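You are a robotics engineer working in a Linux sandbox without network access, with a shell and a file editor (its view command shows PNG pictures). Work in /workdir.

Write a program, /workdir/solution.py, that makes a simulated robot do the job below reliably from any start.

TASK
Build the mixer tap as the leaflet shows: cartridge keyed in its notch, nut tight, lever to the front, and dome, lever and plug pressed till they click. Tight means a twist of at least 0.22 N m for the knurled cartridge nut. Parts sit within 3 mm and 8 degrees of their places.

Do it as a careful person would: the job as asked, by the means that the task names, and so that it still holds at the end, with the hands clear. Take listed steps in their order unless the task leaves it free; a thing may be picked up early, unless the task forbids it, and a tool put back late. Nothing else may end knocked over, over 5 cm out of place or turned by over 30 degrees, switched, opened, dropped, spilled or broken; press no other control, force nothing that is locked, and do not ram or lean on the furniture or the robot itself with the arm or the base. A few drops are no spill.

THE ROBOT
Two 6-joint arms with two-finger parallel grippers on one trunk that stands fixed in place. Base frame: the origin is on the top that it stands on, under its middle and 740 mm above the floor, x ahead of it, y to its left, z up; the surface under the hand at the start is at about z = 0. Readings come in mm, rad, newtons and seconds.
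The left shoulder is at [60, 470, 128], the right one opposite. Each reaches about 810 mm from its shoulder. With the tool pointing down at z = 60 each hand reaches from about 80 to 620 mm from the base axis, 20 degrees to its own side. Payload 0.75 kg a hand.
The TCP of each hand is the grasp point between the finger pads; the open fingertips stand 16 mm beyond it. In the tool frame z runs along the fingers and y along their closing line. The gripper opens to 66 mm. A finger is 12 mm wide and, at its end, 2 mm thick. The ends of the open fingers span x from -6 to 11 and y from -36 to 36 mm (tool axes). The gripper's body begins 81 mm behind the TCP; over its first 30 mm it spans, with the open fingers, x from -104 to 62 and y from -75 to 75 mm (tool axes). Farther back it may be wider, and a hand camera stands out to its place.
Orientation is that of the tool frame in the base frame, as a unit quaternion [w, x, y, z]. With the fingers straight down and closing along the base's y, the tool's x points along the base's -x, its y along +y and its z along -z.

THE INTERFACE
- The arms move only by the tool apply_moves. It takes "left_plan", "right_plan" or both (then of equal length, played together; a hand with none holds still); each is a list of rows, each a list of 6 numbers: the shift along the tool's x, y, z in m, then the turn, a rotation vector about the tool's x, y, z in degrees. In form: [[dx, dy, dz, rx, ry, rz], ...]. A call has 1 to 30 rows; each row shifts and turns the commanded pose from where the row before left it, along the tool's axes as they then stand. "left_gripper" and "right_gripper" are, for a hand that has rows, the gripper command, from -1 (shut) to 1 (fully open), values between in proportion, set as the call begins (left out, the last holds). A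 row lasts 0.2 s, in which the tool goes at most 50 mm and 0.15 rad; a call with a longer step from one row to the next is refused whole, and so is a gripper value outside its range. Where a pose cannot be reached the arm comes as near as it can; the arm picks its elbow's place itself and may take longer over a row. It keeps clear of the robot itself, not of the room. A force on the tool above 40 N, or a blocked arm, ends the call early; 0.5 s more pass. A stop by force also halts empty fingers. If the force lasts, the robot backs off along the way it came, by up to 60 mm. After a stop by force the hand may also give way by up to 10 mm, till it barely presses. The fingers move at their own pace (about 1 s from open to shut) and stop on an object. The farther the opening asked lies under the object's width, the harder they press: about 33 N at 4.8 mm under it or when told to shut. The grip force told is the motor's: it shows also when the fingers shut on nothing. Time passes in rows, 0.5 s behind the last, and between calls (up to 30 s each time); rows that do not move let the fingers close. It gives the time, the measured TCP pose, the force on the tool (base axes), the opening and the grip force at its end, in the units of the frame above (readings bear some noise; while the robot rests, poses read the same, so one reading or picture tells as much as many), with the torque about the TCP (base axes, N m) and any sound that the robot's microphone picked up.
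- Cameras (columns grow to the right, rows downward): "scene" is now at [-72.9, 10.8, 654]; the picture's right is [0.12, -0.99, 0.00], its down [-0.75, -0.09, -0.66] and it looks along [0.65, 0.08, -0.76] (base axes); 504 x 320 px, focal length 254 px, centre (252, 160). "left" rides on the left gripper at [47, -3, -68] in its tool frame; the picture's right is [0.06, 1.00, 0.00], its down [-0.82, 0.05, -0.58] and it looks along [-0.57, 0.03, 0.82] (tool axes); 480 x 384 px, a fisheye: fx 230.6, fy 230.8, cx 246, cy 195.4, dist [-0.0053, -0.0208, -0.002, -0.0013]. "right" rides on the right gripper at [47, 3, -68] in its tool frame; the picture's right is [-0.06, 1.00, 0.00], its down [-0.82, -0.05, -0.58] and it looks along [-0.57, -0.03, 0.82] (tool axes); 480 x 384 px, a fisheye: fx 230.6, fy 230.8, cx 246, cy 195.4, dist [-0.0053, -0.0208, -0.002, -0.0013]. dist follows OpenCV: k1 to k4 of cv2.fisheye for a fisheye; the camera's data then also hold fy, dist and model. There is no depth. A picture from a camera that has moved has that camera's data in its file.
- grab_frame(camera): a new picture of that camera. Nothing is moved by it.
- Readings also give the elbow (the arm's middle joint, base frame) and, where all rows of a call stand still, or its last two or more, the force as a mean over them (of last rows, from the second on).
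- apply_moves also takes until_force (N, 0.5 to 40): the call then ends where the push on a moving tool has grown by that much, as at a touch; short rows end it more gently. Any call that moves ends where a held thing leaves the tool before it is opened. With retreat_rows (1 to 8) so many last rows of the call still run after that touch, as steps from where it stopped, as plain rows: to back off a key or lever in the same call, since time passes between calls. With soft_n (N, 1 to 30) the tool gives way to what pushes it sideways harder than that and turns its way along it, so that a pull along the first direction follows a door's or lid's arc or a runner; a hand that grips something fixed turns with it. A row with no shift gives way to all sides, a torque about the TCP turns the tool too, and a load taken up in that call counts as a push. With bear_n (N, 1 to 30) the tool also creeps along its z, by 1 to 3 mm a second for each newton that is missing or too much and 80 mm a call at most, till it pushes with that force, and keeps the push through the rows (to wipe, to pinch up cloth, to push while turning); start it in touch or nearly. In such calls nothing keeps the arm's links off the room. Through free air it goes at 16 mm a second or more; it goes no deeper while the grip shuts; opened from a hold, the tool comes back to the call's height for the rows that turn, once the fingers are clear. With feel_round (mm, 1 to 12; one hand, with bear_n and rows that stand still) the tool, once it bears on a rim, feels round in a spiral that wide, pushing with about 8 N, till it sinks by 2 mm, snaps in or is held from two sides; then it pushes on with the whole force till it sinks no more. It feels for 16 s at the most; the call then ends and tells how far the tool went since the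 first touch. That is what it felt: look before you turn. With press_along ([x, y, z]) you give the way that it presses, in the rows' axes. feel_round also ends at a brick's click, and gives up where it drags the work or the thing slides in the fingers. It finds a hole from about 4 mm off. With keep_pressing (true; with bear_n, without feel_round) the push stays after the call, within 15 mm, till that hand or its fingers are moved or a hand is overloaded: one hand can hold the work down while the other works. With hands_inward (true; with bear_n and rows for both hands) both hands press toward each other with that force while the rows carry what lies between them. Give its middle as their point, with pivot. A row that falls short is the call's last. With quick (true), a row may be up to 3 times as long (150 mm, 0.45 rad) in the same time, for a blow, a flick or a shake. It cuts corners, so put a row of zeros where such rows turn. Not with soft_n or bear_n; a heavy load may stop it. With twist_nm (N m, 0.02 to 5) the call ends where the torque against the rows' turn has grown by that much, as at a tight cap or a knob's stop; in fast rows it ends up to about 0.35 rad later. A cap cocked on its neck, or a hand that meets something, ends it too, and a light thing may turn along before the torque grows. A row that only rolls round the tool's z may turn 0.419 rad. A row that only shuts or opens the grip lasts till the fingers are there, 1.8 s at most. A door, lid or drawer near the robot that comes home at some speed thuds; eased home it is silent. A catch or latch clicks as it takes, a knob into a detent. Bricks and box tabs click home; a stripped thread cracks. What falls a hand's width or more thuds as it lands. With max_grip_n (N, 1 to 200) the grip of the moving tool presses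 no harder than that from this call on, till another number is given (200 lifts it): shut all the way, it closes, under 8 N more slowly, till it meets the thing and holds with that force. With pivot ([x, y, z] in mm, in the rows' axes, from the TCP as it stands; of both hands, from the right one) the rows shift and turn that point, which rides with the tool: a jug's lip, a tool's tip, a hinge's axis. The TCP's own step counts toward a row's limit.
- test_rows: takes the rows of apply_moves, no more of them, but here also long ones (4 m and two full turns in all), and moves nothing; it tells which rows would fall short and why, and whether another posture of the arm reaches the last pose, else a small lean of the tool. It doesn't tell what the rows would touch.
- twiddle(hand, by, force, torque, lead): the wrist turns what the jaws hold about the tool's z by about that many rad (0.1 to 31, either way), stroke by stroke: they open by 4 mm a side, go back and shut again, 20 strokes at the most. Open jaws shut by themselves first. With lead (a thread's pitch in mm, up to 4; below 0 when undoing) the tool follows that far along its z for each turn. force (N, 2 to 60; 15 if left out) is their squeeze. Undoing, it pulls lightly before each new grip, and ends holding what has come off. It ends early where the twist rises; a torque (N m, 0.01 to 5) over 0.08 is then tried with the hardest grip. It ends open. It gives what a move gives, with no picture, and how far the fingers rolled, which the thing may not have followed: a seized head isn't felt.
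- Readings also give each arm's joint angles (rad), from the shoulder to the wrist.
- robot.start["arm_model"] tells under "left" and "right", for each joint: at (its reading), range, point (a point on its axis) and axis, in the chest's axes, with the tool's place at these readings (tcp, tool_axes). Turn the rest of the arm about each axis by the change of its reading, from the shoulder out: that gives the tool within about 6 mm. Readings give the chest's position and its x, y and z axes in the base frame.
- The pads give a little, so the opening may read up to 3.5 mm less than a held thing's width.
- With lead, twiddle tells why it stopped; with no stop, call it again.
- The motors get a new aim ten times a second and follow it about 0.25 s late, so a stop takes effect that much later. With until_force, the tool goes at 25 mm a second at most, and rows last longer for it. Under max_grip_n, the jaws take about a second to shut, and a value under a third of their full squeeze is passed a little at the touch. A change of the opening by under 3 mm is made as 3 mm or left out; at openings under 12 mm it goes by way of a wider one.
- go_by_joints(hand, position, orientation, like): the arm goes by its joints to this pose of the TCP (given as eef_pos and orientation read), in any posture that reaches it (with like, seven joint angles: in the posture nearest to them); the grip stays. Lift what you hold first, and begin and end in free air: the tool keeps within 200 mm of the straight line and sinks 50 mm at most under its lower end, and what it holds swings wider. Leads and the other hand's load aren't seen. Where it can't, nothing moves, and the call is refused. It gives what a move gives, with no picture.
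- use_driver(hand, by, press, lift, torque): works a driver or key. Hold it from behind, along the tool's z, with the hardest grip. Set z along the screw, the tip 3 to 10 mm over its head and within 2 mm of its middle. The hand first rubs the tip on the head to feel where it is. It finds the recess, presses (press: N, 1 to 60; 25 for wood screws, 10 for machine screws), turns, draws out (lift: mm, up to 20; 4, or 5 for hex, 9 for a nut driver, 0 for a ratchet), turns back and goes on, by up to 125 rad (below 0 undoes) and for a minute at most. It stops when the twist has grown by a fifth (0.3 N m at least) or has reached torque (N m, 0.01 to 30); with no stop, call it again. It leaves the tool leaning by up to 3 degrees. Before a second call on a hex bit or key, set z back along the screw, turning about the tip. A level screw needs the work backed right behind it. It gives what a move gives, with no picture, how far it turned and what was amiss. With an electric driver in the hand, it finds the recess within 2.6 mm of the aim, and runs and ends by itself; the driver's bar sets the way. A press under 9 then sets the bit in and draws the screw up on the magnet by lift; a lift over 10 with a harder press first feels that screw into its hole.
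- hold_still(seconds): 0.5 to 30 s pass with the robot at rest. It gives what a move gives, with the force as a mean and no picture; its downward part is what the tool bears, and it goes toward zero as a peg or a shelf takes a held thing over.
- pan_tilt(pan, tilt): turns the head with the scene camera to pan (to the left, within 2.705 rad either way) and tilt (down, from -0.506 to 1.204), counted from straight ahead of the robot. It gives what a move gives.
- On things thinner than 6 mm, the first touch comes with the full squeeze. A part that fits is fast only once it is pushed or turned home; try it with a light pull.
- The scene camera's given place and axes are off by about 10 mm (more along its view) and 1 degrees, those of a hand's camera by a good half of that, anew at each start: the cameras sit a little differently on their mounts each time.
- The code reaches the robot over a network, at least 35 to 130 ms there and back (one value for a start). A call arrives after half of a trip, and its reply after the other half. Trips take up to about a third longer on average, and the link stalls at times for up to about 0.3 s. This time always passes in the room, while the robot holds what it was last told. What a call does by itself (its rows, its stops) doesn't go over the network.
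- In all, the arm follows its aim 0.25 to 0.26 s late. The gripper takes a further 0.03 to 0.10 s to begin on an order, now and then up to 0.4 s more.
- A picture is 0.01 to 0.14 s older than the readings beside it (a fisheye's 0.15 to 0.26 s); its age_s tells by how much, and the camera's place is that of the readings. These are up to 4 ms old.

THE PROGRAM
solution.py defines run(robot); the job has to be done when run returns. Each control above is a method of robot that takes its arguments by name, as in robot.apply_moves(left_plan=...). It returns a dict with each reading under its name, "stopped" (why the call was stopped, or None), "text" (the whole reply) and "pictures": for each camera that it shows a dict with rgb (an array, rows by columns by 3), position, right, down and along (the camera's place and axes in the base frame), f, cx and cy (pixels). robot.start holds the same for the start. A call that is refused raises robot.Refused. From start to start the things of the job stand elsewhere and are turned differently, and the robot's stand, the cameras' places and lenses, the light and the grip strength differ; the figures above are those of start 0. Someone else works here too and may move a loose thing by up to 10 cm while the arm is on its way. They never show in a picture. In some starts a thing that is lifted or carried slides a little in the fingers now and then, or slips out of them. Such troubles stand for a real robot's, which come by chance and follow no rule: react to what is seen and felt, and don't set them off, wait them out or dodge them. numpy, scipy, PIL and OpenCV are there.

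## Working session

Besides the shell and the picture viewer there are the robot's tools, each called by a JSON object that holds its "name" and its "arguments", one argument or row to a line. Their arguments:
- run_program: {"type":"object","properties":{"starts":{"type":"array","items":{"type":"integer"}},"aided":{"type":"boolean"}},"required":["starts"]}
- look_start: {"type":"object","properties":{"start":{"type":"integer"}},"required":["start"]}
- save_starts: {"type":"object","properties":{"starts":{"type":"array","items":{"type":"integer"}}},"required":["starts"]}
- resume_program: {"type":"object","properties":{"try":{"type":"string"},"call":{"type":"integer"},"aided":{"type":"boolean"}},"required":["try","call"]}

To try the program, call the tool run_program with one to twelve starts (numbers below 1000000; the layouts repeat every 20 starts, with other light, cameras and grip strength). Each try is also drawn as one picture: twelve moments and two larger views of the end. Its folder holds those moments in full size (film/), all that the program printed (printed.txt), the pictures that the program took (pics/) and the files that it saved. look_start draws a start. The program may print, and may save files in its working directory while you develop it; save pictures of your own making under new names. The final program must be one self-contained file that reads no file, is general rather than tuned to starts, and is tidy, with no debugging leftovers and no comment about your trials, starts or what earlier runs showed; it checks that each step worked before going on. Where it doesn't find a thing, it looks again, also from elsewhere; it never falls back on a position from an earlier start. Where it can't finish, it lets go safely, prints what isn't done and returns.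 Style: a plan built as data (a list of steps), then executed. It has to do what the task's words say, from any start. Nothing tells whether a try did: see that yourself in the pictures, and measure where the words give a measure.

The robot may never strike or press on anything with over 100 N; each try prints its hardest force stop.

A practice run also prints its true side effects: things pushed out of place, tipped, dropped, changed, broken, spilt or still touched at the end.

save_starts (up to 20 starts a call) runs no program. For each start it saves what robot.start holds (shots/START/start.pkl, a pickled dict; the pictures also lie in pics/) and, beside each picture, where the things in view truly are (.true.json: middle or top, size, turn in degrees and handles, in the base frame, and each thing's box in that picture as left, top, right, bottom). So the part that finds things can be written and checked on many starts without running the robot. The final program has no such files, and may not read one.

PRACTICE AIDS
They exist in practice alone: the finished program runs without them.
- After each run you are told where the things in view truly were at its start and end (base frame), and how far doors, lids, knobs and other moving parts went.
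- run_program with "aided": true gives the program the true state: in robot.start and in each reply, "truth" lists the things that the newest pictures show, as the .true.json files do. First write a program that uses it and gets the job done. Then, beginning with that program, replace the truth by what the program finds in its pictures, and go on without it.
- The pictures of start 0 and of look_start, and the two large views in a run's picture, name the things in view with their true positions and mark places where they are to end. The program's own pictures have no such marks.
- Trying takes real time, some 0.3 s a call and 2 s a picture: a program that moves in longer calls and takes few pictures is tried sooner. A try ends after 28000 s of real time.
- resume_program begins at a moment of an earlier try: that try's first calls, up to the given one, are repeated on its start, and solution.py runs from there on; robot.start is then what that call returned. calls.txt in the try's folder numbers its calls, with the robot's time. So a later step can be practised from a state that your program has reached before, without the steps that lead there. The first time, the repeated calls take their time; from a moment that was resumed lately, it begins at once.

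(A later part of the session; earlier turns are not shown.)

```bash
cd /workdir; cat src/d_parts.py src/e_kinds.py
```

```text
# ------------------------------------------------------------------ the board and the parts

BOARD_TOP, PLATE_TOP, BODY_TOP, BODY_RADIUS = 12.0, 24.0, 124.0, 21.0


def board_outline(eye):
    """Edges of the board, the body's base plate and its white stripe, as seen from eye."""
    edges = []
    for x, way in ((-74.1, -1), (184.0, 1)):
        z = 0 if way * (eye[0] - x) > 0 else BOARD_TOP
        edges.append(line([x, -286, z], [x, 286, z], [way, 0, 0], COOLER, 70))
    for way in (1, -1):
        z = 0 if way * eye[1] > 290 else BOARD_TOP
        edges.append(line([-72, way * 289.2, z], [182, way * 289.2, z], [0, way, 0], COOLER, 30))
        z = BOARD_TOP if way * eye[1] > 65 else PLATE_TOP
        edges.append(line([-22, way * 64.2, z], [22, way * 64.2, z], [0, way, 0], WARMER, 12))
        edges.append(line([-53.5, way * 50.2, PLATE_TOP], [-49, way * 50.2, PLATE_TOP], [0, way, 0], DARKER, 3))
    z = BOARD_TOP if eye[0] > 55 else PLATE_TOP
    edges.append(line([54.7, -33, z], [54.7, 33, z], [1, 0, 0], WARMER, 16))
    edges.append(line([-48.45, -48, PLATE_TOP], [-48.45, 48, PLATE_TOP], [1, 0, 0], DARKER, 24))
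    if eye[0] < -55:
        edges.append(line([-54.2, -48, PLATE_TOP], [-54.2, 48, PLATE_TOP], [-1, 0, 0], DARKER, 24))
    return np.vstack(edges)


def find_board(view):
    """The board frame's pose in the base frame, from the scene camera, or None."""
    to_camera = inverse(view.camera)
    outline = board_outline(np.array([-300.0, 0, 600]))
    best = []
    for yaw in span(30, 3):
        turned = placed(to_camera @ upright(0, 0, 0, yaw), outline[::3])
        shifts = grid(np.arange(130.0, 480, 10), span(250, 10), [0])
        support = view.rate(turned + np.pad(shifts @ to_camera[:3, :3].T, ((0, 0), (0, 9)))[:, None], 2, view.clear)
        best.append((support.max(), upright(*shifts[support.argmax()], yaw)))
    fits = []
    for _, guess in sorted(best, key=lambda entry: -entry[0])[:3]:
        fit = fit_edges([(view, view.clear, lambda step: placed(to_camera @ nudged(guess, step), outline))],
                        np.diag([20.0, 20, 15, 1, 1, 5]) ** 2, (6, 4, 3, 2))
        fits.append((fit.share, nudged(guess, fit.values)))
    share, board = max(fits, key=lambda entry: entry[0])
    if share < 0.45:
        return None
    eye = view.camera[:3, 3]
    return upright(*(eye + (board[:3, 3] - eye) * eye[2] / (eye[2] - board[2, 3])), yaw_of(board))


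# A part's frame has its origin under the middle of its hub, z up, and x towards its key,
# tube or handle. A bar runs between two (x, z) points; width and height are halves.
Bar = namedtuple("Bar", "start end width height square")


class Shape:
    """A part's form: a profile of (radius, height) corners, listed anticlockwise and turned
    about z, and bars in the plane y = 0. change tells how colour changes at its contour;
    the profile's sides whose numbers are in tinted have the colour tint; droop is how far it
    tips towards its front when it stands on the ground."""

    def __init__(self, profile, change, tint, tinted, bars=(), droop=0):
        self.profile, self.change, self.tint, self.bars = np.array(profile, float), change, tint, bars
        self.radius, self.height = self.profile.max(0)
        self.middle, self.reversible = UP * self.height / 2, len(profile) == 4 and not bars
        self.round = all(bar.end[0] < 1.5 * self.radius for bar in bars)
        self.down = rotation((0, -droop, 0)) @ -UP
        self.safe_tilt = 0.55 * np.degrees(np.arctan2(self.profile[1, 0], 0.55 * self.height))
        self.filled = np.zeros((440, 200), np.uint8)
        cv2.fillPoly(self.filled, [np.round(4 * self.profile + [0, 20]).astype(np.int32)], 1)
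        self.filled = cv2.erode(self.filled, np.ones((3, 3)))
        following = np.roll(self.profile, -1, 0)
        normals = unit((following - self.profile) @ [[0, -1], [1, 0]])
        self.rims, self.faces, self.walls = [], [], []
        for side, (corner, end) in enumerate(zip(self.profile, following)):
            before, after = normals[side - 1], normals[side]
            around = heading(np.arange(0.0, 360, 10 if corner[0] > 15 else 15))
            if corner[0] > 0 and before @ after < 0.97:
                self.rims += [[r * out + z * UP for r, z in (corner, before, after)] for out in around]
            if side in tinted:
                self.faces += [[r * out + z * UP for r, z in ((corner + end) / 2, after)] for out in around[::2]]
            if after[0] > 0.99 and end[1] - corner[1] > 4:
                self.walls.append(((corner[0] + end[0]) / 2, corner[1] + 1, end[1] - 1))
        self.rims, self.faces = np.array(self.rims), np.array(self.faces)
        corners = cv2.convexHull(np.float32([*profile, (0, 0), (0, self.height)]))[:, 0]
        self.hulls = [np.vstack([radius * heading(np.arange(0.0, 360, 15)) + z * UP for radius, z in corners if radius])]
        for bar in bars:
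            a, b, axes = self.bar_frame(bar)
            section = heading(np.arange(0.0, 360, 45))[:, :2] @ axes * 1.1
            ends = np.linspace(a, b, int(abs(b[0] - a[0]) / 16) + 2)
            self.hulls += [np.vstack([first + section, second + section]) for first, second in zip(ends, ends[1:])]

    @staticmethod
    def bar_frame(bar):
        a, b = (np.array([x, 0.0, z]) for x, z in (bar.start, bar.end))
        return a, b, np.array([[0, bar.width, 0], bar.height * unit(np.cross(b - a, [0, 1, 0]))])

    def bar_gap(self, points):
        """How far points stay from the bars."""
        gap = np.inf
        for bar in self.bars:
            a, b, _ = self.bar_frame(bar)
            along = np.clip((points - a) @ (b - a) / ((b - a) @ (b - a)), 0, 1)
            gap = min(gap, np.linalg.norm(points - a - np.outer(along, b - a), axis=1).min() - bar.width)
        return gap

    def in_sight(self, points, eye, bars=True):
        """Which points the part does not hide from eye."""
        rays = points[:, None] + unit(eye - points)[:, None] * np.r_[1.5:30:1.5, 30:170:4][:, None]
        rows = np.clip(4 * rays[..., 2] + 20.5, 0, 439).astype(int)
        inside = self.filled[rows, np.minimum(4 * np.hypot(rays[..., 0], rays[..., 1]) + 0.5, 199).astype(int)] > 0
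        for bar in self.bars if bars else ():
            a, b, axes = self.bar_frame(bar)
            local = (rays - a) @ np.linalg.inv(np.vstack([b - a, axes]))
            inside |= (np.abs(local[..., 0] - 0.5) < 0.5) & ((local[..., 1:] ** 2).sum(-1) < 0.85)
        return ~inside.any(1)

    def outline(self, eye, bars=True):
        points, before, after = self.rims.transpose(1, 0, 2)
        facing = np.array([(normal * unit(eye - points)).sum(1) > 0.05 for normal in (before, after)])
        outer = (facing[0] != facing[1]) & (((before + after) * points)[:, :2].sum(1) > 0)
        edges = [np.hstack([points, unit(np.cross(UP, points)), unit(before + after),
                            np.outer(outer, self.change)])[facing.any(0)]]
        edges += [sides(radius, low, high, self.change, int(high - low) // 5 + 1, eye) for radius, low, high in self.walls]
        for bar in self.bars if bars else ():
            a, b, axes = self.bar_frame(bar)
            across = unit(np.cross(b - a, eye - a))
            reach = (np.sign if bar.square else unit)(axes @ across) @ axes
            edges += [line(a + way * reach, b + way * reach, way * across, CHANGED, int(np.linalg.norm(b - a) / 6) + 3)
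                      for way in (1, -1)]
        edges = np.vstack(edges)
        return edges[self.in_sight(edges[:, :3], eye, bars)]

    def surface(self, eye):
        """Points on the tinted faces that eye sees well."""
        points, normals = self.faces.transpose(1, 0, 2)
        return points[((normals * unit(eye - points)).sum(1) > 0.3) & self.in_sight(points, eye)]


# Bounds of brightness, redness and greenness, as logarithms against the board's wood.
BLACK = [(-4, -0.25), (-0.7, 0.05), (-0.15, 0.15)]
WHITE = [(-0.15, 2), (-0.6, -0.08), (-0.1, 0.1)]
CHROME = [(-0.9, 2), (-0.6, -0.1), (-0.1, 0.1)]
BLUE = [(-3, 1), (-4, -0.45), (-0.5, 0.7)]
BRASS = [(-2, 1), (-0.1, 4), (0.06, 1.5)]
RED = [(-2, 1), (0.1, 4), (-1.5, -0.12)]
SHAPES = {
    "body": Shape([(0, 0), (21, 0), (20.8, 99.8), (17.9, 99.6), (17.9, 68), (0, 68)], CHANGED, BRASS, (1,)),
    "black ring": Shape([(22.25, 0), (28.5, 0), (28.5, 12), (22.25, 12)], LIGHTER, BLACK, (0, 1, 2)),
    "white ring": Shape([(21.9, 0), (28.4, 0), (28.4, 6), (21.9, 6)], BESIDE_WHITE, WHITE, (0, 2)),
    "spout": Shape([(21.9, 0), (28.6, 0), (28.6, 50), (21.9, 50)], CHANGED, CHROME, (0, 2),
                   [Bar((30, 24.1), (146, 68.5), 10.2, 10.2, False), Bar((158.4, 53), (158.4, 85), 11.7, 11.7, False)], 20),
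    "cartridge": Shape([(0, 0.3), (17, 0.3), (17, 40), (12, 40), (12, 55), (4.9, 55), (4.9, 69), (0, 69)],
                       CHANGED, BLUE, (1, 2), [Bar((18.7, 17), (18.7, 38.5), 3.3, 2.1, True)]),
    "nut": Shape([(21.5, 0), (24.45, 0), (24.7, 18.9), (12.5, 19.2), (12.5, 16), (21.5, 16)], COOLER, BRASS, (1, 2, 4)),
    "dome": Shape([(26, 0), (28.8, 0), (29.05, 36), (26, 42), (13.3, 46.1), (13.3, 40), (26, 38)], CHANGED, CHROME, (3,)),
    "lever": Shape([(6, 0), (20.8, 0), (20.7, 23.9), (7.4, 23.2), (7.4, 17.7), (0, 17.7), (0, 14), (6, 14)],
                   CHANGED, CHROME, (0, 2), [Bar((22, 18.1), (95, 32.7), 6.8, 3.7, True)]),
    "plug": Shape([(0, 0), (5.8, 0), (6.2, 6.7), (8.85, 6.7), (8.85, 12.5), (7, 14.6), (0, 14.6)],
                  -REDDER, RED, (0, 1, 3, 5)),
}


class Part:
    """A part of the tap and what is known of its pose."""

    def __init__(self, name, where, fitted=False):
        self.name, self.shape, self.pose, self.fitted = name, SHAPES[name], where, fitted
        self.in_hand = None

    def hulls(self, where=None):
        return [carry(self.pose if where is None else where, hull) for hull in self.shape.hulls]

    def middle(self):
        return carry(self.pose, self.shape.middle)

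    def solids(self):
        """Upright cylinders that hold the part."""
        middles = [(hull.min(0) + hull.max(0))[:2] / 2 for hull in self.hulls()]
        return np.array([[*middle, 0, 0, np.linalg.norm(hull[:, :2] - middle, axis=1).max(), hull[:, 2].min(), hull[:, 2].max()]
                         for middle, hull in zip(middles, self.hulls())])


# ------------------------------------------------------------------ finding parts

# A sight is a view, the mask of its pixels to use, and the parts that may stand in the way.
Sight = namedtuple("Sight", "view clear hiders")
Find = namedtuple("Find", "merit pose share hits")


def eye_for(view, T):
    return carry(inverse(T), view.camera[:3, 3])


def unhidden(sight, T, samples):
    """The samples, given in the frame T, that no other part hides."""
    for part in sight.hiders:
        points = carry(inverse(part.pose) @ T, samples[:, :3])
        samples = samples[part.shape.in_sight(points, eye_for(sight.view, part.pose))]
    return samples


def refit(sights, shape, guess, spread, reaches=(4, 3, 2, 2), start=None, bars=True):
    """Fit a part's outline to pictures, near a guess. Gives its pose and the fit."""
    first = guess if start is None else nudged(guess, start)

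    def prepared(sight):
        outline = unhidden(sight, first, shape.outline(eye_for(sight.view, first), bars))
        to_camera = inverse(sight.view.camera)
        return sight.view, sight.clear, lambda step: placed(to_camera @ nudged(guess, step), outline)

    fit = fit_edges([prepared(sight) for sight in sights], spread, reaches, start)
    return nudged(guess, fit.values), fit


def tint_share(sights, shape, poses):
    """For each of some neighbouring poses: the share of the part's faces that has its colour."""
    middle, right, seen = poses[len(poses) // 2], np.zeros(len(poses)), 1.0
    for sight in sights:
        faces = unhidden(sight, middle, shape.surface(eye_for(sight.view, middle)))
        places = sight.view.seen(carry(poses, faces))
        in_sight = pick(sight.clear, places) > 0.99
        tinted = sight.view.tinted(pick(sight.view.rgb, places), shape.tint) & in_sight
        right, seen = right + tinted.sum(1), seen + in_sight.sum(1) + 0.1 * len(faces)
    return right / seen


def support(sights, shape, poses, blur=2, bars=True):
    """For each of some neighbouring poses: how well the pictures' edges bear it out."""
    middle, total = poses[len(poses) // 2], 0
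    for sight in sights:
        outline = unhidden(sight, middle, shape.outline(eye_for(sight.view, middle), bars))
        total += sight.view.rate(placed(inverse(sight.view.camera) @ poses, outline[::len(outline) // 70 + 1]),
                                 blur, sight.clear)
    return total / len(sights)


def shifted(T, shifts):
    return T + np.pad(shifts[:, :, None], ((0, 0), (0, 1), (3, 0)))


def best_sights(sights, place, count):
    """The nearest sights that show the space around a place."""
    around = place + drum(25, 0, 25)[::3]
    worth = [pick(clear, view.seen(around)).mean() ** 2 / np.linalg.norm(view.camera[:3, 3] - place)
             for view, clear, _ in sights]
    return [sights[k] for k in np.argsort(worth)[::-1][:count] if worth[k] > 0.0008]


def judge(sights, shape, guess, spread, reaches=(4, 3, 2)):
    """Fit a part from a guess, and rate the outcome by the edges that it explains."""
    where, fit = refit(sights, shape, guess, spread, reaches)
    where, fit = refit(sights, shape, guess, spread, (3, 2), fit.values)
    return Find(fit.hits / (fit.hits / max(fit.share, 0.01) + 3), where, fit.share, fit.hits)


def track(sights, shape, guess, others, spread):
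    """Find a part at its expected pose, or at one of some other poses close by."""
    best = judge(sights, shape, guess, spread, (7, 5, 3, 2))
    merits = support(sights, shape, others, 3)
    for _ in range(3):
        other = others[merits.argmax()]
        merits[np.abs(carry(others - other, shape.hulls[0][::6])).max((1, 2)) < 3] = -1
        find = judge(sights, shape, other, spread, (6, 4, 3, 2))
        best = find if find.merit > 1.08 * best.merit else best
    return best


def find_front(sights, shape, guess):
    """The guess, turned to where the pictures show the part's tube, handle or white key."""
    turns = np.array([upright(0, 0, 0, yaw) for yaw in range(0, 360, 3)])
    if not shape.round:
        merits = [support(sights, shape, guess @ group) for group in np.split(turns, 24)]
        return guess @ turns[np.concatenate(merits).argmax()]
    keys, contrast = carry(turns, grid([18.5, 20], [-2, 0, 2], [24, 31, 38])), 0
    for view, clear, _ in sights:
        places = view.seen(carry(guess, keys))
        in_sight = shape.in_sight(keys.reshape(-1, 3), eye_for(view, guess), bars=False).reshape(len(turns), -1)
        white = (pick(view.rgb, places) / view.white * [1.25, 1.15, 1]).min(-1)
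        beside = np.maximum(np.roll(white, 7, 0), np.roll(white, -7, 0))
        contrast += (np.clip(white - beside, -0.1, 0.4) * in_sight * pick(clear, places)).sum(1)
    return guess @ turns[np.argmax(sum(np.roll(contrast, by) for by in (-1, 0, 1)))]


def search(sights, shape, starts, shifts, spread, count):
    """Parts of this shape at some shift from one of the start poses, the likeliest first."""
    guesses, hub = [], [[0, 0, 0], [0, 0, shape.height], [0, 0, 2 * shape.radius]]
    for start in starts:
        near, poses = best_sights(sights, carry(start, shape.middle), 3), shifted(start, shifts)
        tints = tint_share(near, shape, poses)
        if tints.max() > 0.25:
            good = tints > max(0.25, 0.6 * tints.max())
            merits = support(near, shape, poses[good], bars=False) * (0.5 + tints[good])
            guesses.append((merits.max(), poses[good][merits.argmax()]))
    finds = []
    for _, guess in sorted(guesses, key=lambda entry: -entry[0]):
        near = best_sights(sights, carry(guess, shape.middle), 5) if len(finds) < count else []
        if near and all(np.abs(carry(find.pose - guess, hub)).max() > 7 for find in finds):
            if shape.bars:
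                guess = find_front(near, shape, refit(near, shape, guess, spread, bars=False)[0])
            find = judge(near, shape, guess, spread)
            finds.append(find._replace(merit=find.merit * min(1, 0.5 + tint_share(near, shape, find.pose[None])[0])))
    return sorted(finds, key=lambda find: -find.merit)


def search_upright(sights, shape, tiles):
    return search(sights, shape, [pose(tile) for tile in tiles], grid(span(32, 4), span(32, 4), [0]),
                  np.diag([3.0, 3, 3, 2, 2, 4]) ** 2, 5)


def search_step(shape):
    return max(shape.radius, shape.height / 2, 15) / 6


def search_tumbled(sights, shape, middle):
    """Parts of this shape, turned any way, whose hub's middle lies near a place."""
    tilts = np.linspace(0, 180, 9)[:5 if shape.reversible else 9]
    turns = [rotation(tilt * axis) for tilt in tilts
             for axis in heading(np.linspace(0, 360, 1 + int(15.5 * np.sin(np.radians(tilt))), endpoint=False))]
    return search(sights, shape, [pose(middle, turn) @ pose(-shape.middle) for turn in turns],
                  search_step(shape) * grid(span(3, 1), span(3, 1), span(4, 1)), np.diag([5.0, 5, 5, 12, 12, 12]) ** 2, 8)


def detail_at(sights, shape, places):
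    """How much detail in a part's colour the pictures show around each of many places."""
    total, weights = 0.2 * np.log(0.01), 0.2
    for view, clear, _ in sights:
        edges = np.linalg.norm(cv2.morphologyEx(view.rgb, cv2.MORPH_GRADIENT, np.ones((3, 3))), axis=-1)
        tinted = cv2.morphologyEx(np.uint8(view.tinted(view.rgb, shape.tint)), cv2.MORPH_OPEN, np.ones((2, 2)))
        detail = cv2.GaussianBlur(np.clip(edges / 30 - 0.5, 0, 1), (0, 0), 2) * cv2.dilate(tinted, np.ones((3, 3)))
        detail, in_sight = (pick(cv2.GaussianBlur(image, (0, 0), 0.6 * shape.radius), view.seen(places))
                            for image in (detail * clear, clear))
        weight = in_sight ** 2 * (200 / np.linalg.norm(places - view.camera[:3, 3], axis=1)) ** 3
        total, weights = total + weight * np.log(0.01 + detail / (in_sight + 0.1)), weights + weight
    return np.exp(total / weights)
```

```bash
cd /workdir; cat src/f_job.py
```

```text
# ------------------------------------------------------------------ room to move

WOOD = grid(np.arange(-60.0, 180, 20), span(280, 20), [BOARD_TOP])
WOOD = WOOD[(WOOD[:, 0] > 60) | (np.abs(WOOD[:, 1]) > 75)]
# Solids are upright boxes with round corners: (x, y, half depth, half width, radius, bottom, top).
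# The fixed ones: plate, its guides, ring stands, pegs, and the zones beyond the board's ends.
FIXTURES = np.array([
    [0, 0, 55, 65, 0, 0, PLATE_TOP], *([x, y, 19, 19.5, 0, 0, 21] for x in (-44.5, 44.5) for y in (-54.5, 54.5)),
    *([x, y, 0, 0, radius, 0, top] for x, y in ((-30, 135), (-30, 230), (55, 190)) for radius, top in ((24, 20), (18, 26))),
    [145, 104, 0, 0, 21, 0, 57], [145, -65, 0, 0, 6, 0, 34], [145, -65, 0, 0, 15, 0, 18],
    *([100, y, 100, 60, 60, 0, 130] for y in (-470, 470))])
# Ways in which a thing may shift between the pads, in the tool frame.
PADS = np.array([3.4, 0, 9])
SLIPS = np.array([pose(PADS + [x, 0, z], (0, pitch, 0)) @ pose(-PADS)
                  for x, z, pitch in grid(span(8, 2), span(12, 2), span(24, 6))])
TILES = grid(np.arange(-64.0, 200, 64), span(320, 64), [BOARD_TOP, 20])
SURVEY = [((-10, 190, 220), 0, 0), ((110, 190, 200), 0, 5), ((80, 230, 200), -70, 0), ((70, 90, 200), -50, 10),
          ((-20, 70, 210), -30, 5)]
WIDE_SURVEY = [((-80, 260, 210), -10, -10), ((30, 330, 230), 20, 0), ((150, 280, 210), -40, 0), ((110, 30, 230), 0, -5),
               ((-70, 60, 230), -60, -10), ((-190, 90, 210), -20, -5), ((-170, 240, 210), -40, -10)]


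def hand_points(width):
    """Points on the outside of a hand, in its tool frame."""
    rings = [(16, -5, 10, 3), (4, -11, 14, 11), (-8, -15, 17, 16), (-20, -18, 19, 20), (-34, -25, 25, 25),
             (-48, -31, 31, 30), (-60, -25, 22, 28)]
    fingers = np.vstack([grid(np.linspace(back, front, 4), [0, thick], [z]) for z, back, front, thick in rings])
    return np.vstack(finger_points(fingers, width) + [
        grid([-24, -2, 20], span(78, 13), [-70, -98]), grid([38, 50, 63], [-11, 0, 11], [-66, -90]),
        grid([-120, -102, -84, -65, -42], [-26, 0, 26], [-88, -135]), grid([-42, 0, 42], [-42, 0, 42], [-150, -200])])


def clearance(points, solids):
    """How far points stay from solids and from the leaflet."""
    aside = np.linalg.norm(np.maximum(np.abs(points[:, None, :2] - solids[:, :2]) - solids[:, 2:4], 0), axis=-1)
    x, _, z = points.T[..., None]
    gaps = np.maximum(aside - solids[:, 4], np.maximum(solids[:, 5] - z, z - solids[:, 6]))
    return min(gaps.min(), (212 + 0.42 * z - x).min())


def ground_at(points):
    """The height of the plate, the board or the table under points."""
    x, y, _ = points.T
    return np.select([(abs(x) < 56) & (abs(y) < 66), (abs(x - 55) < 131) & (abs(y) < 291)], [PLATE_TOP, BOARD_TOP], 0)


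def headroom(points):
    return (points[:, 2] - ground_at(points)).min()


def hold_at(height, depth, yaw, lean):
    """The tool's pose in the frame of a part that it holds at a height on its axis, with
    the fingertips depth beyond the axis."""
    return hand_pose((0, 0, height), yaw, lean) @ pose((-PADS[0], 0, depth - 16))


def upright_hold(low, high, yaw, lean):
    """A hold between two heights. The fingers toe in, so they bear near their tips."""
    slant = np.radians(lean)
    tips = low + 7 * abs(np.sin(slant))
    bearing = min(max(tips, 0) + 7, (max(tips, 0) + high) / 2)
    return hold_at(bearing, (bearing - tips) / np.cos(slant), yaw, lean)


def rests(shape, hold):
    """Ways to set a held part down: standing, on its side, upside down. Gives for each its
    cost and the part's orientation. It may be left a little tilted, to spare the hand's lean."""
    along = hold[:3, 2]
    side = unit(along * [shape.round, 1, 0])
    for rank, (down, slack) in enumerate(((shape.down, shape.safe_tilt), (side, 8), (UP, shape.safe_tilt))):
        lean = angle_between(down, along)
        tilt = np.clip(lean - 35, 0, slack)
        if lean - tilt < 56:
            down = turned_towards(down, along, tilt) @ down
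            yield 150 * rank + lean + 10 * tilt / slack, turned_towards(down, -UP, angle_between(down, -UP))


class Workbench:
    """Both arms and what they know of the things on the board."""

    def __init__(self, robot):
        self.robot = robot
        self.arms = [Arm(robot, side) for side in ("left", "right")]
        self.parts = [Part("body", upright(0, 0, PLATE_TOP), fitted=True)]
        self.guide, self.snaps_before = self.parts[0], 0

    def note(self, *words):  #dev
        self.robot.log(*words)  #dev

    def axis(self):
        """Where the tap's axis stands, by the part on which the next one is centred."""
        return carry(self.guide.pose, [0, 0, self.guide.shape.height])[:2]

    def top(self):
        """The height of the tap's axis so far."""
        return max(part.pose[2, 3] + part.shape.height for part in self.parts if part.fitted)

    def snaps(self):
        return sum(arm.snaps for arm in self.arms)

    def solids(self, but=None):
        return np.vstack([FIXTURES] + [part.solids() for part in self.parts if part is not but])

    # -- getting about

    def home(self, arm, out=330):
        return hand_pose((-40, out if arm.side == "left" else -out, 260), 0, 0)

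    def travel(self, arm, target):
        """Send the other arm home, then go over everything to target."""
        for other in self.arms:
            if other is not arm and np.linalg.norm(other.tool()[:3, 3] - self.home(other)[:3, 3]) > 30:
                self.route(other, self.home(other))
                other.anchor()
        self.route(arm, target)

    def route(self, arm, target):
        start, points, solids = arm.tool(), hand_points(arm.width), self.solids(arm.load)
        if arm.load is not None:
            points = np.vstack([points] + [hull[::2] for hull in arm.load.hulls(arm.load.in_hand)])

        def lifted(T, height):
            while height > T[2, 3] and arm.solve(raised(T, height - T[2, 3])) is None:
                height -= 10
            return raised(T, max(height - T[2, 3], 0))

        def gap(a, b):
            swept = np.vstack([carry(arm.tool(joints), points) for joints in np.linspace(a, b, 14)])
            return min(clearance(swept, solids), headroom(swept))

        if arm.solve(target) is None:
            raise Trouble("a pose is out of reach")
        ways, lowest = [], max(start[2, 3], target[2, 3], 70)
        for detour, height in product(([], [arm.solve(self.home(arm, 200))]), np.arange(lowest, max(lowest + 1, 300), 20)):
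            first, last = lifted(start, height), lifted(target, height)
            rise = arm.line_to(first) if first[2, 3] > start[2, 3] + 3 else []
            corners = [(rise or [arm.joints])[-1], *detour, arm.solve(last)]
            ways.append((min(map(gap, corners, corners[1:])), rise + corners[1:], last))
            if ways[-1][0] > 14:
                break
        room, path, last = max(ways, key=lambda way: way[0])
        self.note("route", arm.side, target[:3, 3], "room", round(room), "top", round(last[2, 3]))  #dev
        if not arm.follow(path) or last[2, 3] > target[2, 3] + 1 and not arm.go(target):
            raise Trouble(f"the {arm.side} arm was stopped on its way")

    def strain(self, arm, tool):
        """How far a pose stretches the arm beyond comfort."""
        wrist = carry(inverse(arm.from_base) @ tool, [0, 0, -200])
        return max(np.linalg.norm(wrist - arm.pivots[1]) - 545, 0)

    def outward(self, arm, place):
        """The bearing of a place from the arm's shoulder."""
        x, y = place[:2] - carry(arm.from_base, arm.pivots[1])[:2]
        return np.degrees(np.arctan2(y, x))

    # -- looking

    def look(self, arm, tag=""):
        """A picture whose camera pose is checked against the board."""
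        view = arm.snap()
        before = view.camera  #dev
        if arm.load is not None:
            arm.load.pose = arm.tool() @ arm.load.in_hand
        view.registered = arm.register(view, board_outline(view.camera[:3, 3]),
                                       [hull for part in self.parts for hull in part.hulls()])
        view.balance(WOOD, view.without([hull for part in self.parts for hull in part.hulls()]))
        if arm.load is not None:
            arm.load.pose = arm.tool() @ arm.load.in_hand
        k = self.robot.keep(tag, view=view, side=arm.side, tool=arm.tool(), width=arm.width, parts=[(p.name, p.pose) for p in self.parts])  #dev
        self.note("look", k, tag, view.registered and (round(view.fit_info.hits), round(float(view.fit_info.share), 2)), difference(view.camera, before))  #dev
        return view

    def sight(self, view, part):
        near = [other for other in self.parts if other is not part and np.linalg.norm(other.pose[:3, 3] - part.pose[:3, 3]) < 250]
        return [Sight(view, view.clear, near)]

    def calibrate(self):
        """Find the board, and where each hand and its camera truly are. Gives the views."""
        board = find_board(View(self.robot.start["pictures"]["scene"]))
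        for pan, tilt in ((0.0, 0.9), (0.25, 0.8), (-0.25, 0.8)):
            if board is None:
                self.robot.pan_tilt(pan=pan, tilt=tilt)
                board = find_board(View(self.robot.grab_frame(camera="scene")["pictures"]["scene"]))
        if board is None:
            raise Trouble("the board with the tap body is not in sight")
        views = []
        for arm in self.arms:
            arm.from_base = inverse(board)
            arm.find_mount([(self.robot.start["pictures"][arm.side], OPEN)])
            views.append(self.look(arm, "start"))
            arm.anchor()
        for arm in self.arms:
            arm.follow([arm.solve(self.home(arm))])
        return views

    def look_from(self, arm, target):
        """A list with the view from target or from above it; empty where neither can be had."""
        for extra in range(0, 120, 20):
            above = raised(target, extra)
            if arm.solve(above) is not None and clearance(carry(above, hand_points(OPEN)), self.solids()) > 20:
                if arm.width < OPEN - 3:
                    arm.set_grip(OPEN)
                self.travel(arm, above)
                return [self.look(arm, "survey")]
        return []

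    def tour(self, stops):
        """Views of the board from these stops of the left hand and their mirror images."""
        return [view for (arm, way), (place, yaw, lean) in product(zip(self.arms, (1, -1)), stops)
                for view in self.look_from(arm, hand_pose(np.multiply(place, [1, way, 1]), yaw * way, lean))]

    def unexplained(self, views):
        """Sights of all that is not a known part."""
        hulls = [hull for part in self.parts for hull in part.hulls()]
        return [Sight(view, view.without(hulls), []) for view in views if view.registered]

    def loose(self, name):
        return [part for part in self.parts if part.name == name and not part.fitted]

    def fits_in(self, name, where):
        """Whether no known part is already there."""
        middle = carry(where, SHAPES[name].middle)
        return all(np.linalg.norm(part.middle() - middle) > min(part.shape.height, SHAPES[name].height) / 2 + 1
                   for part in self.parts)

    def survey(self, names, views=()):
        """Find those of the named parts that stand on the board. Gives the views."""
        views = [*views, *self.tour(SURVEY)]
        self.parts = [part for part in self.parts if part.fitted]
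        sights = self.unexplained(views)
        finds = [(find, name) for name in set(names) for find in search_upright(sights, SHAPES[name], TILES)]
        for find, name in sorted(finds, key=lambda entry: -entry[0].merit):
            room = min(np.linalg.norm((part.pose - find.pose)[:2, 3]) - part.shape.radius for part in self.parts)
            if find.merit > 0.42 and len(self.loose(name)) < names.count(name) and room > SHAPES[name].radius - 6:
                self.parts.append(Part(name, find.pose))
                self.note("found", name, find.pose[:3, 3], "yaw", round(yaw_of(find.pose)), "tilt", round(tilt_of(find.pose), 1), round(find.merit, 2))  #dev
        return views

    def leads(self, views, shape, last):
        """Places where these views suggest a part that was last seen at last."""
        cell = 6 * search_step(shape)
        places = grid(np.arange(-300, 230, cell), span(380, cell), [0])
        places[:, 2] = ground_at(places) + shape.radius / 2 + shape.height / 4 + 6
        sights, doubtful = self.unexplained(views), []
        merits = detail_at(sights, shape, places) * np.exp(-np.linalg.norm((places - last)[:, :2], axis=1) / 250)
        for k in np.argsort(-merits)[:60]:
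            for find in search_tumbled(sights, shape, places[k])[:1]:
                self.note("   lead", places[k], round(merits[k], 3), round(find.merit, 2), carry(find.pose, shape.middle), round(tilt_of(find.pose)))  #dev
                if find.merit > 0.5:
                    yield carry(find.pose, shape.middle)
                elif find.merit > 0.3:
                    doubtful.append(find)
        for find in sorted(doubtful, key=lambda find: -find.merit)[:4]:
            yield carry(find.pose, shape.middle)

    def study(self, name, middle):
        """Look at a place closely from three sides. Tells whether the named part is there."""
        arm = min(self.arms, key=lambda arm: np.linalg.norm(middle - carry(arm.from_base, arm.pivots[1])))
        views, part = [], Part(name, pose(middle))
        for yaw in self.outward(arm, middle) + np.array([-70, 0, 70]):
            views += self.look_from(arm, hand_pose(middle + (70 + part.shape.radius) * UP - 35 * heading(yaw), yaw, 5))
        sights = [sight for view in views for sight in self.sight(view, part)]
        finds = search_tumbled(sights, part.shape, middle)
        if finds and np.linalg.norm(carry(finds[0].pose, part.shape.middle) - middle) > 8:
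            finds += search_tumbled(sights, part.shape, carry(finds[0].pose, part.shape.middle))
        for find in sorted(finds, key=lambda find: -find.merit):
            self.note("   study", name, len(views), carry(find.pose, part.shape.middle), "tilt", round(tilt_of(find.pose)), np.array([(f.merit, tilt_of(f.pose)) for f in finds[:5]]).ravel(), self.robot.true(name, find.pose))  #dev
            if find.merit > 0.45 and self.fits_in(name, find.pose):
                part.pose = find.pose
                if part.shape.reversible and tilt_of(find.pose) > 90:
                    part.pose = find.pose @ pose(2 * part.shape.middle, (180, 0, 0))
                self.parts.append(part)
                return True
            break  #dev
        return False

    def spot(self, arm, part, reach):
        """Look at a loose part and correct its pose."""
        tilt = 3 if part.name in ("spout", "lever") or tilt_of(part.pose) > 4 else 0.5
        find = track(self.sight(self.look(arm, "spot " + part.name), part), part.shape, part.pose,
                     shifted(part.pose, grid(span(reach, 2), span(reach, 2), [0])), np.diag([3, 3, 1, tilt, tilt, 4]) ** 2)
        self.note("   spot", find.pose[:3, 3], difference(find.pose, part.pose), round(find.hits), round(find.share, 2), round(find.merit, 2), self.robot.true(part.name, find.pose))  #dev
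        if find.merit < 0.38:
            raise Trouble(f"the {part.name} is no longer where it was")
        part.pose = find.pose

    def check_hold(self, arm):
        """Look how the part sits in the hand. Gives the view."""
        part, view = arm.load, self.look(arm, "hold " + arm.load.name)
        axes = np.kron(np.eye(2), arm.tool()[:3, :3])
        find = track(self.sight(view, part), part.shape, part.pose, arm.tool() @ SLIPS @ part.in_hand,
                     axes @ np.diag([2.0, 1, 2, 1.5, 4, 2]) ** 2 @ axes.T)
        self.note("   hold", arm.width, axes.T @ difference(find.pose, part.pose), round(find.hits), round(find.share, 2), round(find.merit, 2), "tilt", round(tilt_of(find.pose), 1), self.robot.true(part.name, find.pose))  #dev
        if arm.width < part.shape.radius or find.merit < 0.3:
            raise Trouble(f"the {part.name} is not in the hand as it should be")
        part.pose, part.in_hand = find.pose, inverse(arm.tool()) @ find.pose
        return view

    def find_axis(self, view):
        where, fit = refit(self.sight(view, self.guide), self.guide.shape, self.guide.pose,
                           np.diag([0.8, 0.8, 0.8, 0.05, 0.05, 0.5]) ** 2, (5, 3, 2, 2))
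        self.note("   axis", self.guide.name, where[:3, 3], round(fit.hits), round(fit.share, 2))  #dev
        if fit.hits > 12 and fit.share > 0.35:
            self.guide.pose = where

    def inspect(self, views, step, part, yaw):
        """Look how far down the tap a part has gone."""
        finds = []
        for z in np.arange(step.seat, step.way[0] + 16, 12):
            part.pose = upright(*self.axis(), z, yaw)
            sights = [sight for view in views for sight in self.sight(view, part)]
            finds.append(track(sights, part.shape, part.pose, shifted(part.pose, grid([0], [0], span(6, 1.5))),
                               np.diag([0.6, 0.6, 1.5, 1.5, 1.5, 4]) ** 2))
        find = max(finds, key=lambda entry: entry.merit)
        self.note("   inspect", part.name, find.pose[:3, 3], "tilt", round(tilt_of(find.pose), 1), "yaw", round(yaw_of(find.pose), 1), round(find.hits), round(find.share, 2), np.array([f.merit for f in finds]), self.robot.true(part.name, find.pose))  #dev
        part.pose = find.pose
        return find.merit > 0.43 and find.pose[2, 3] > step.seat - (2 if len(views) > 1 else 4)
```

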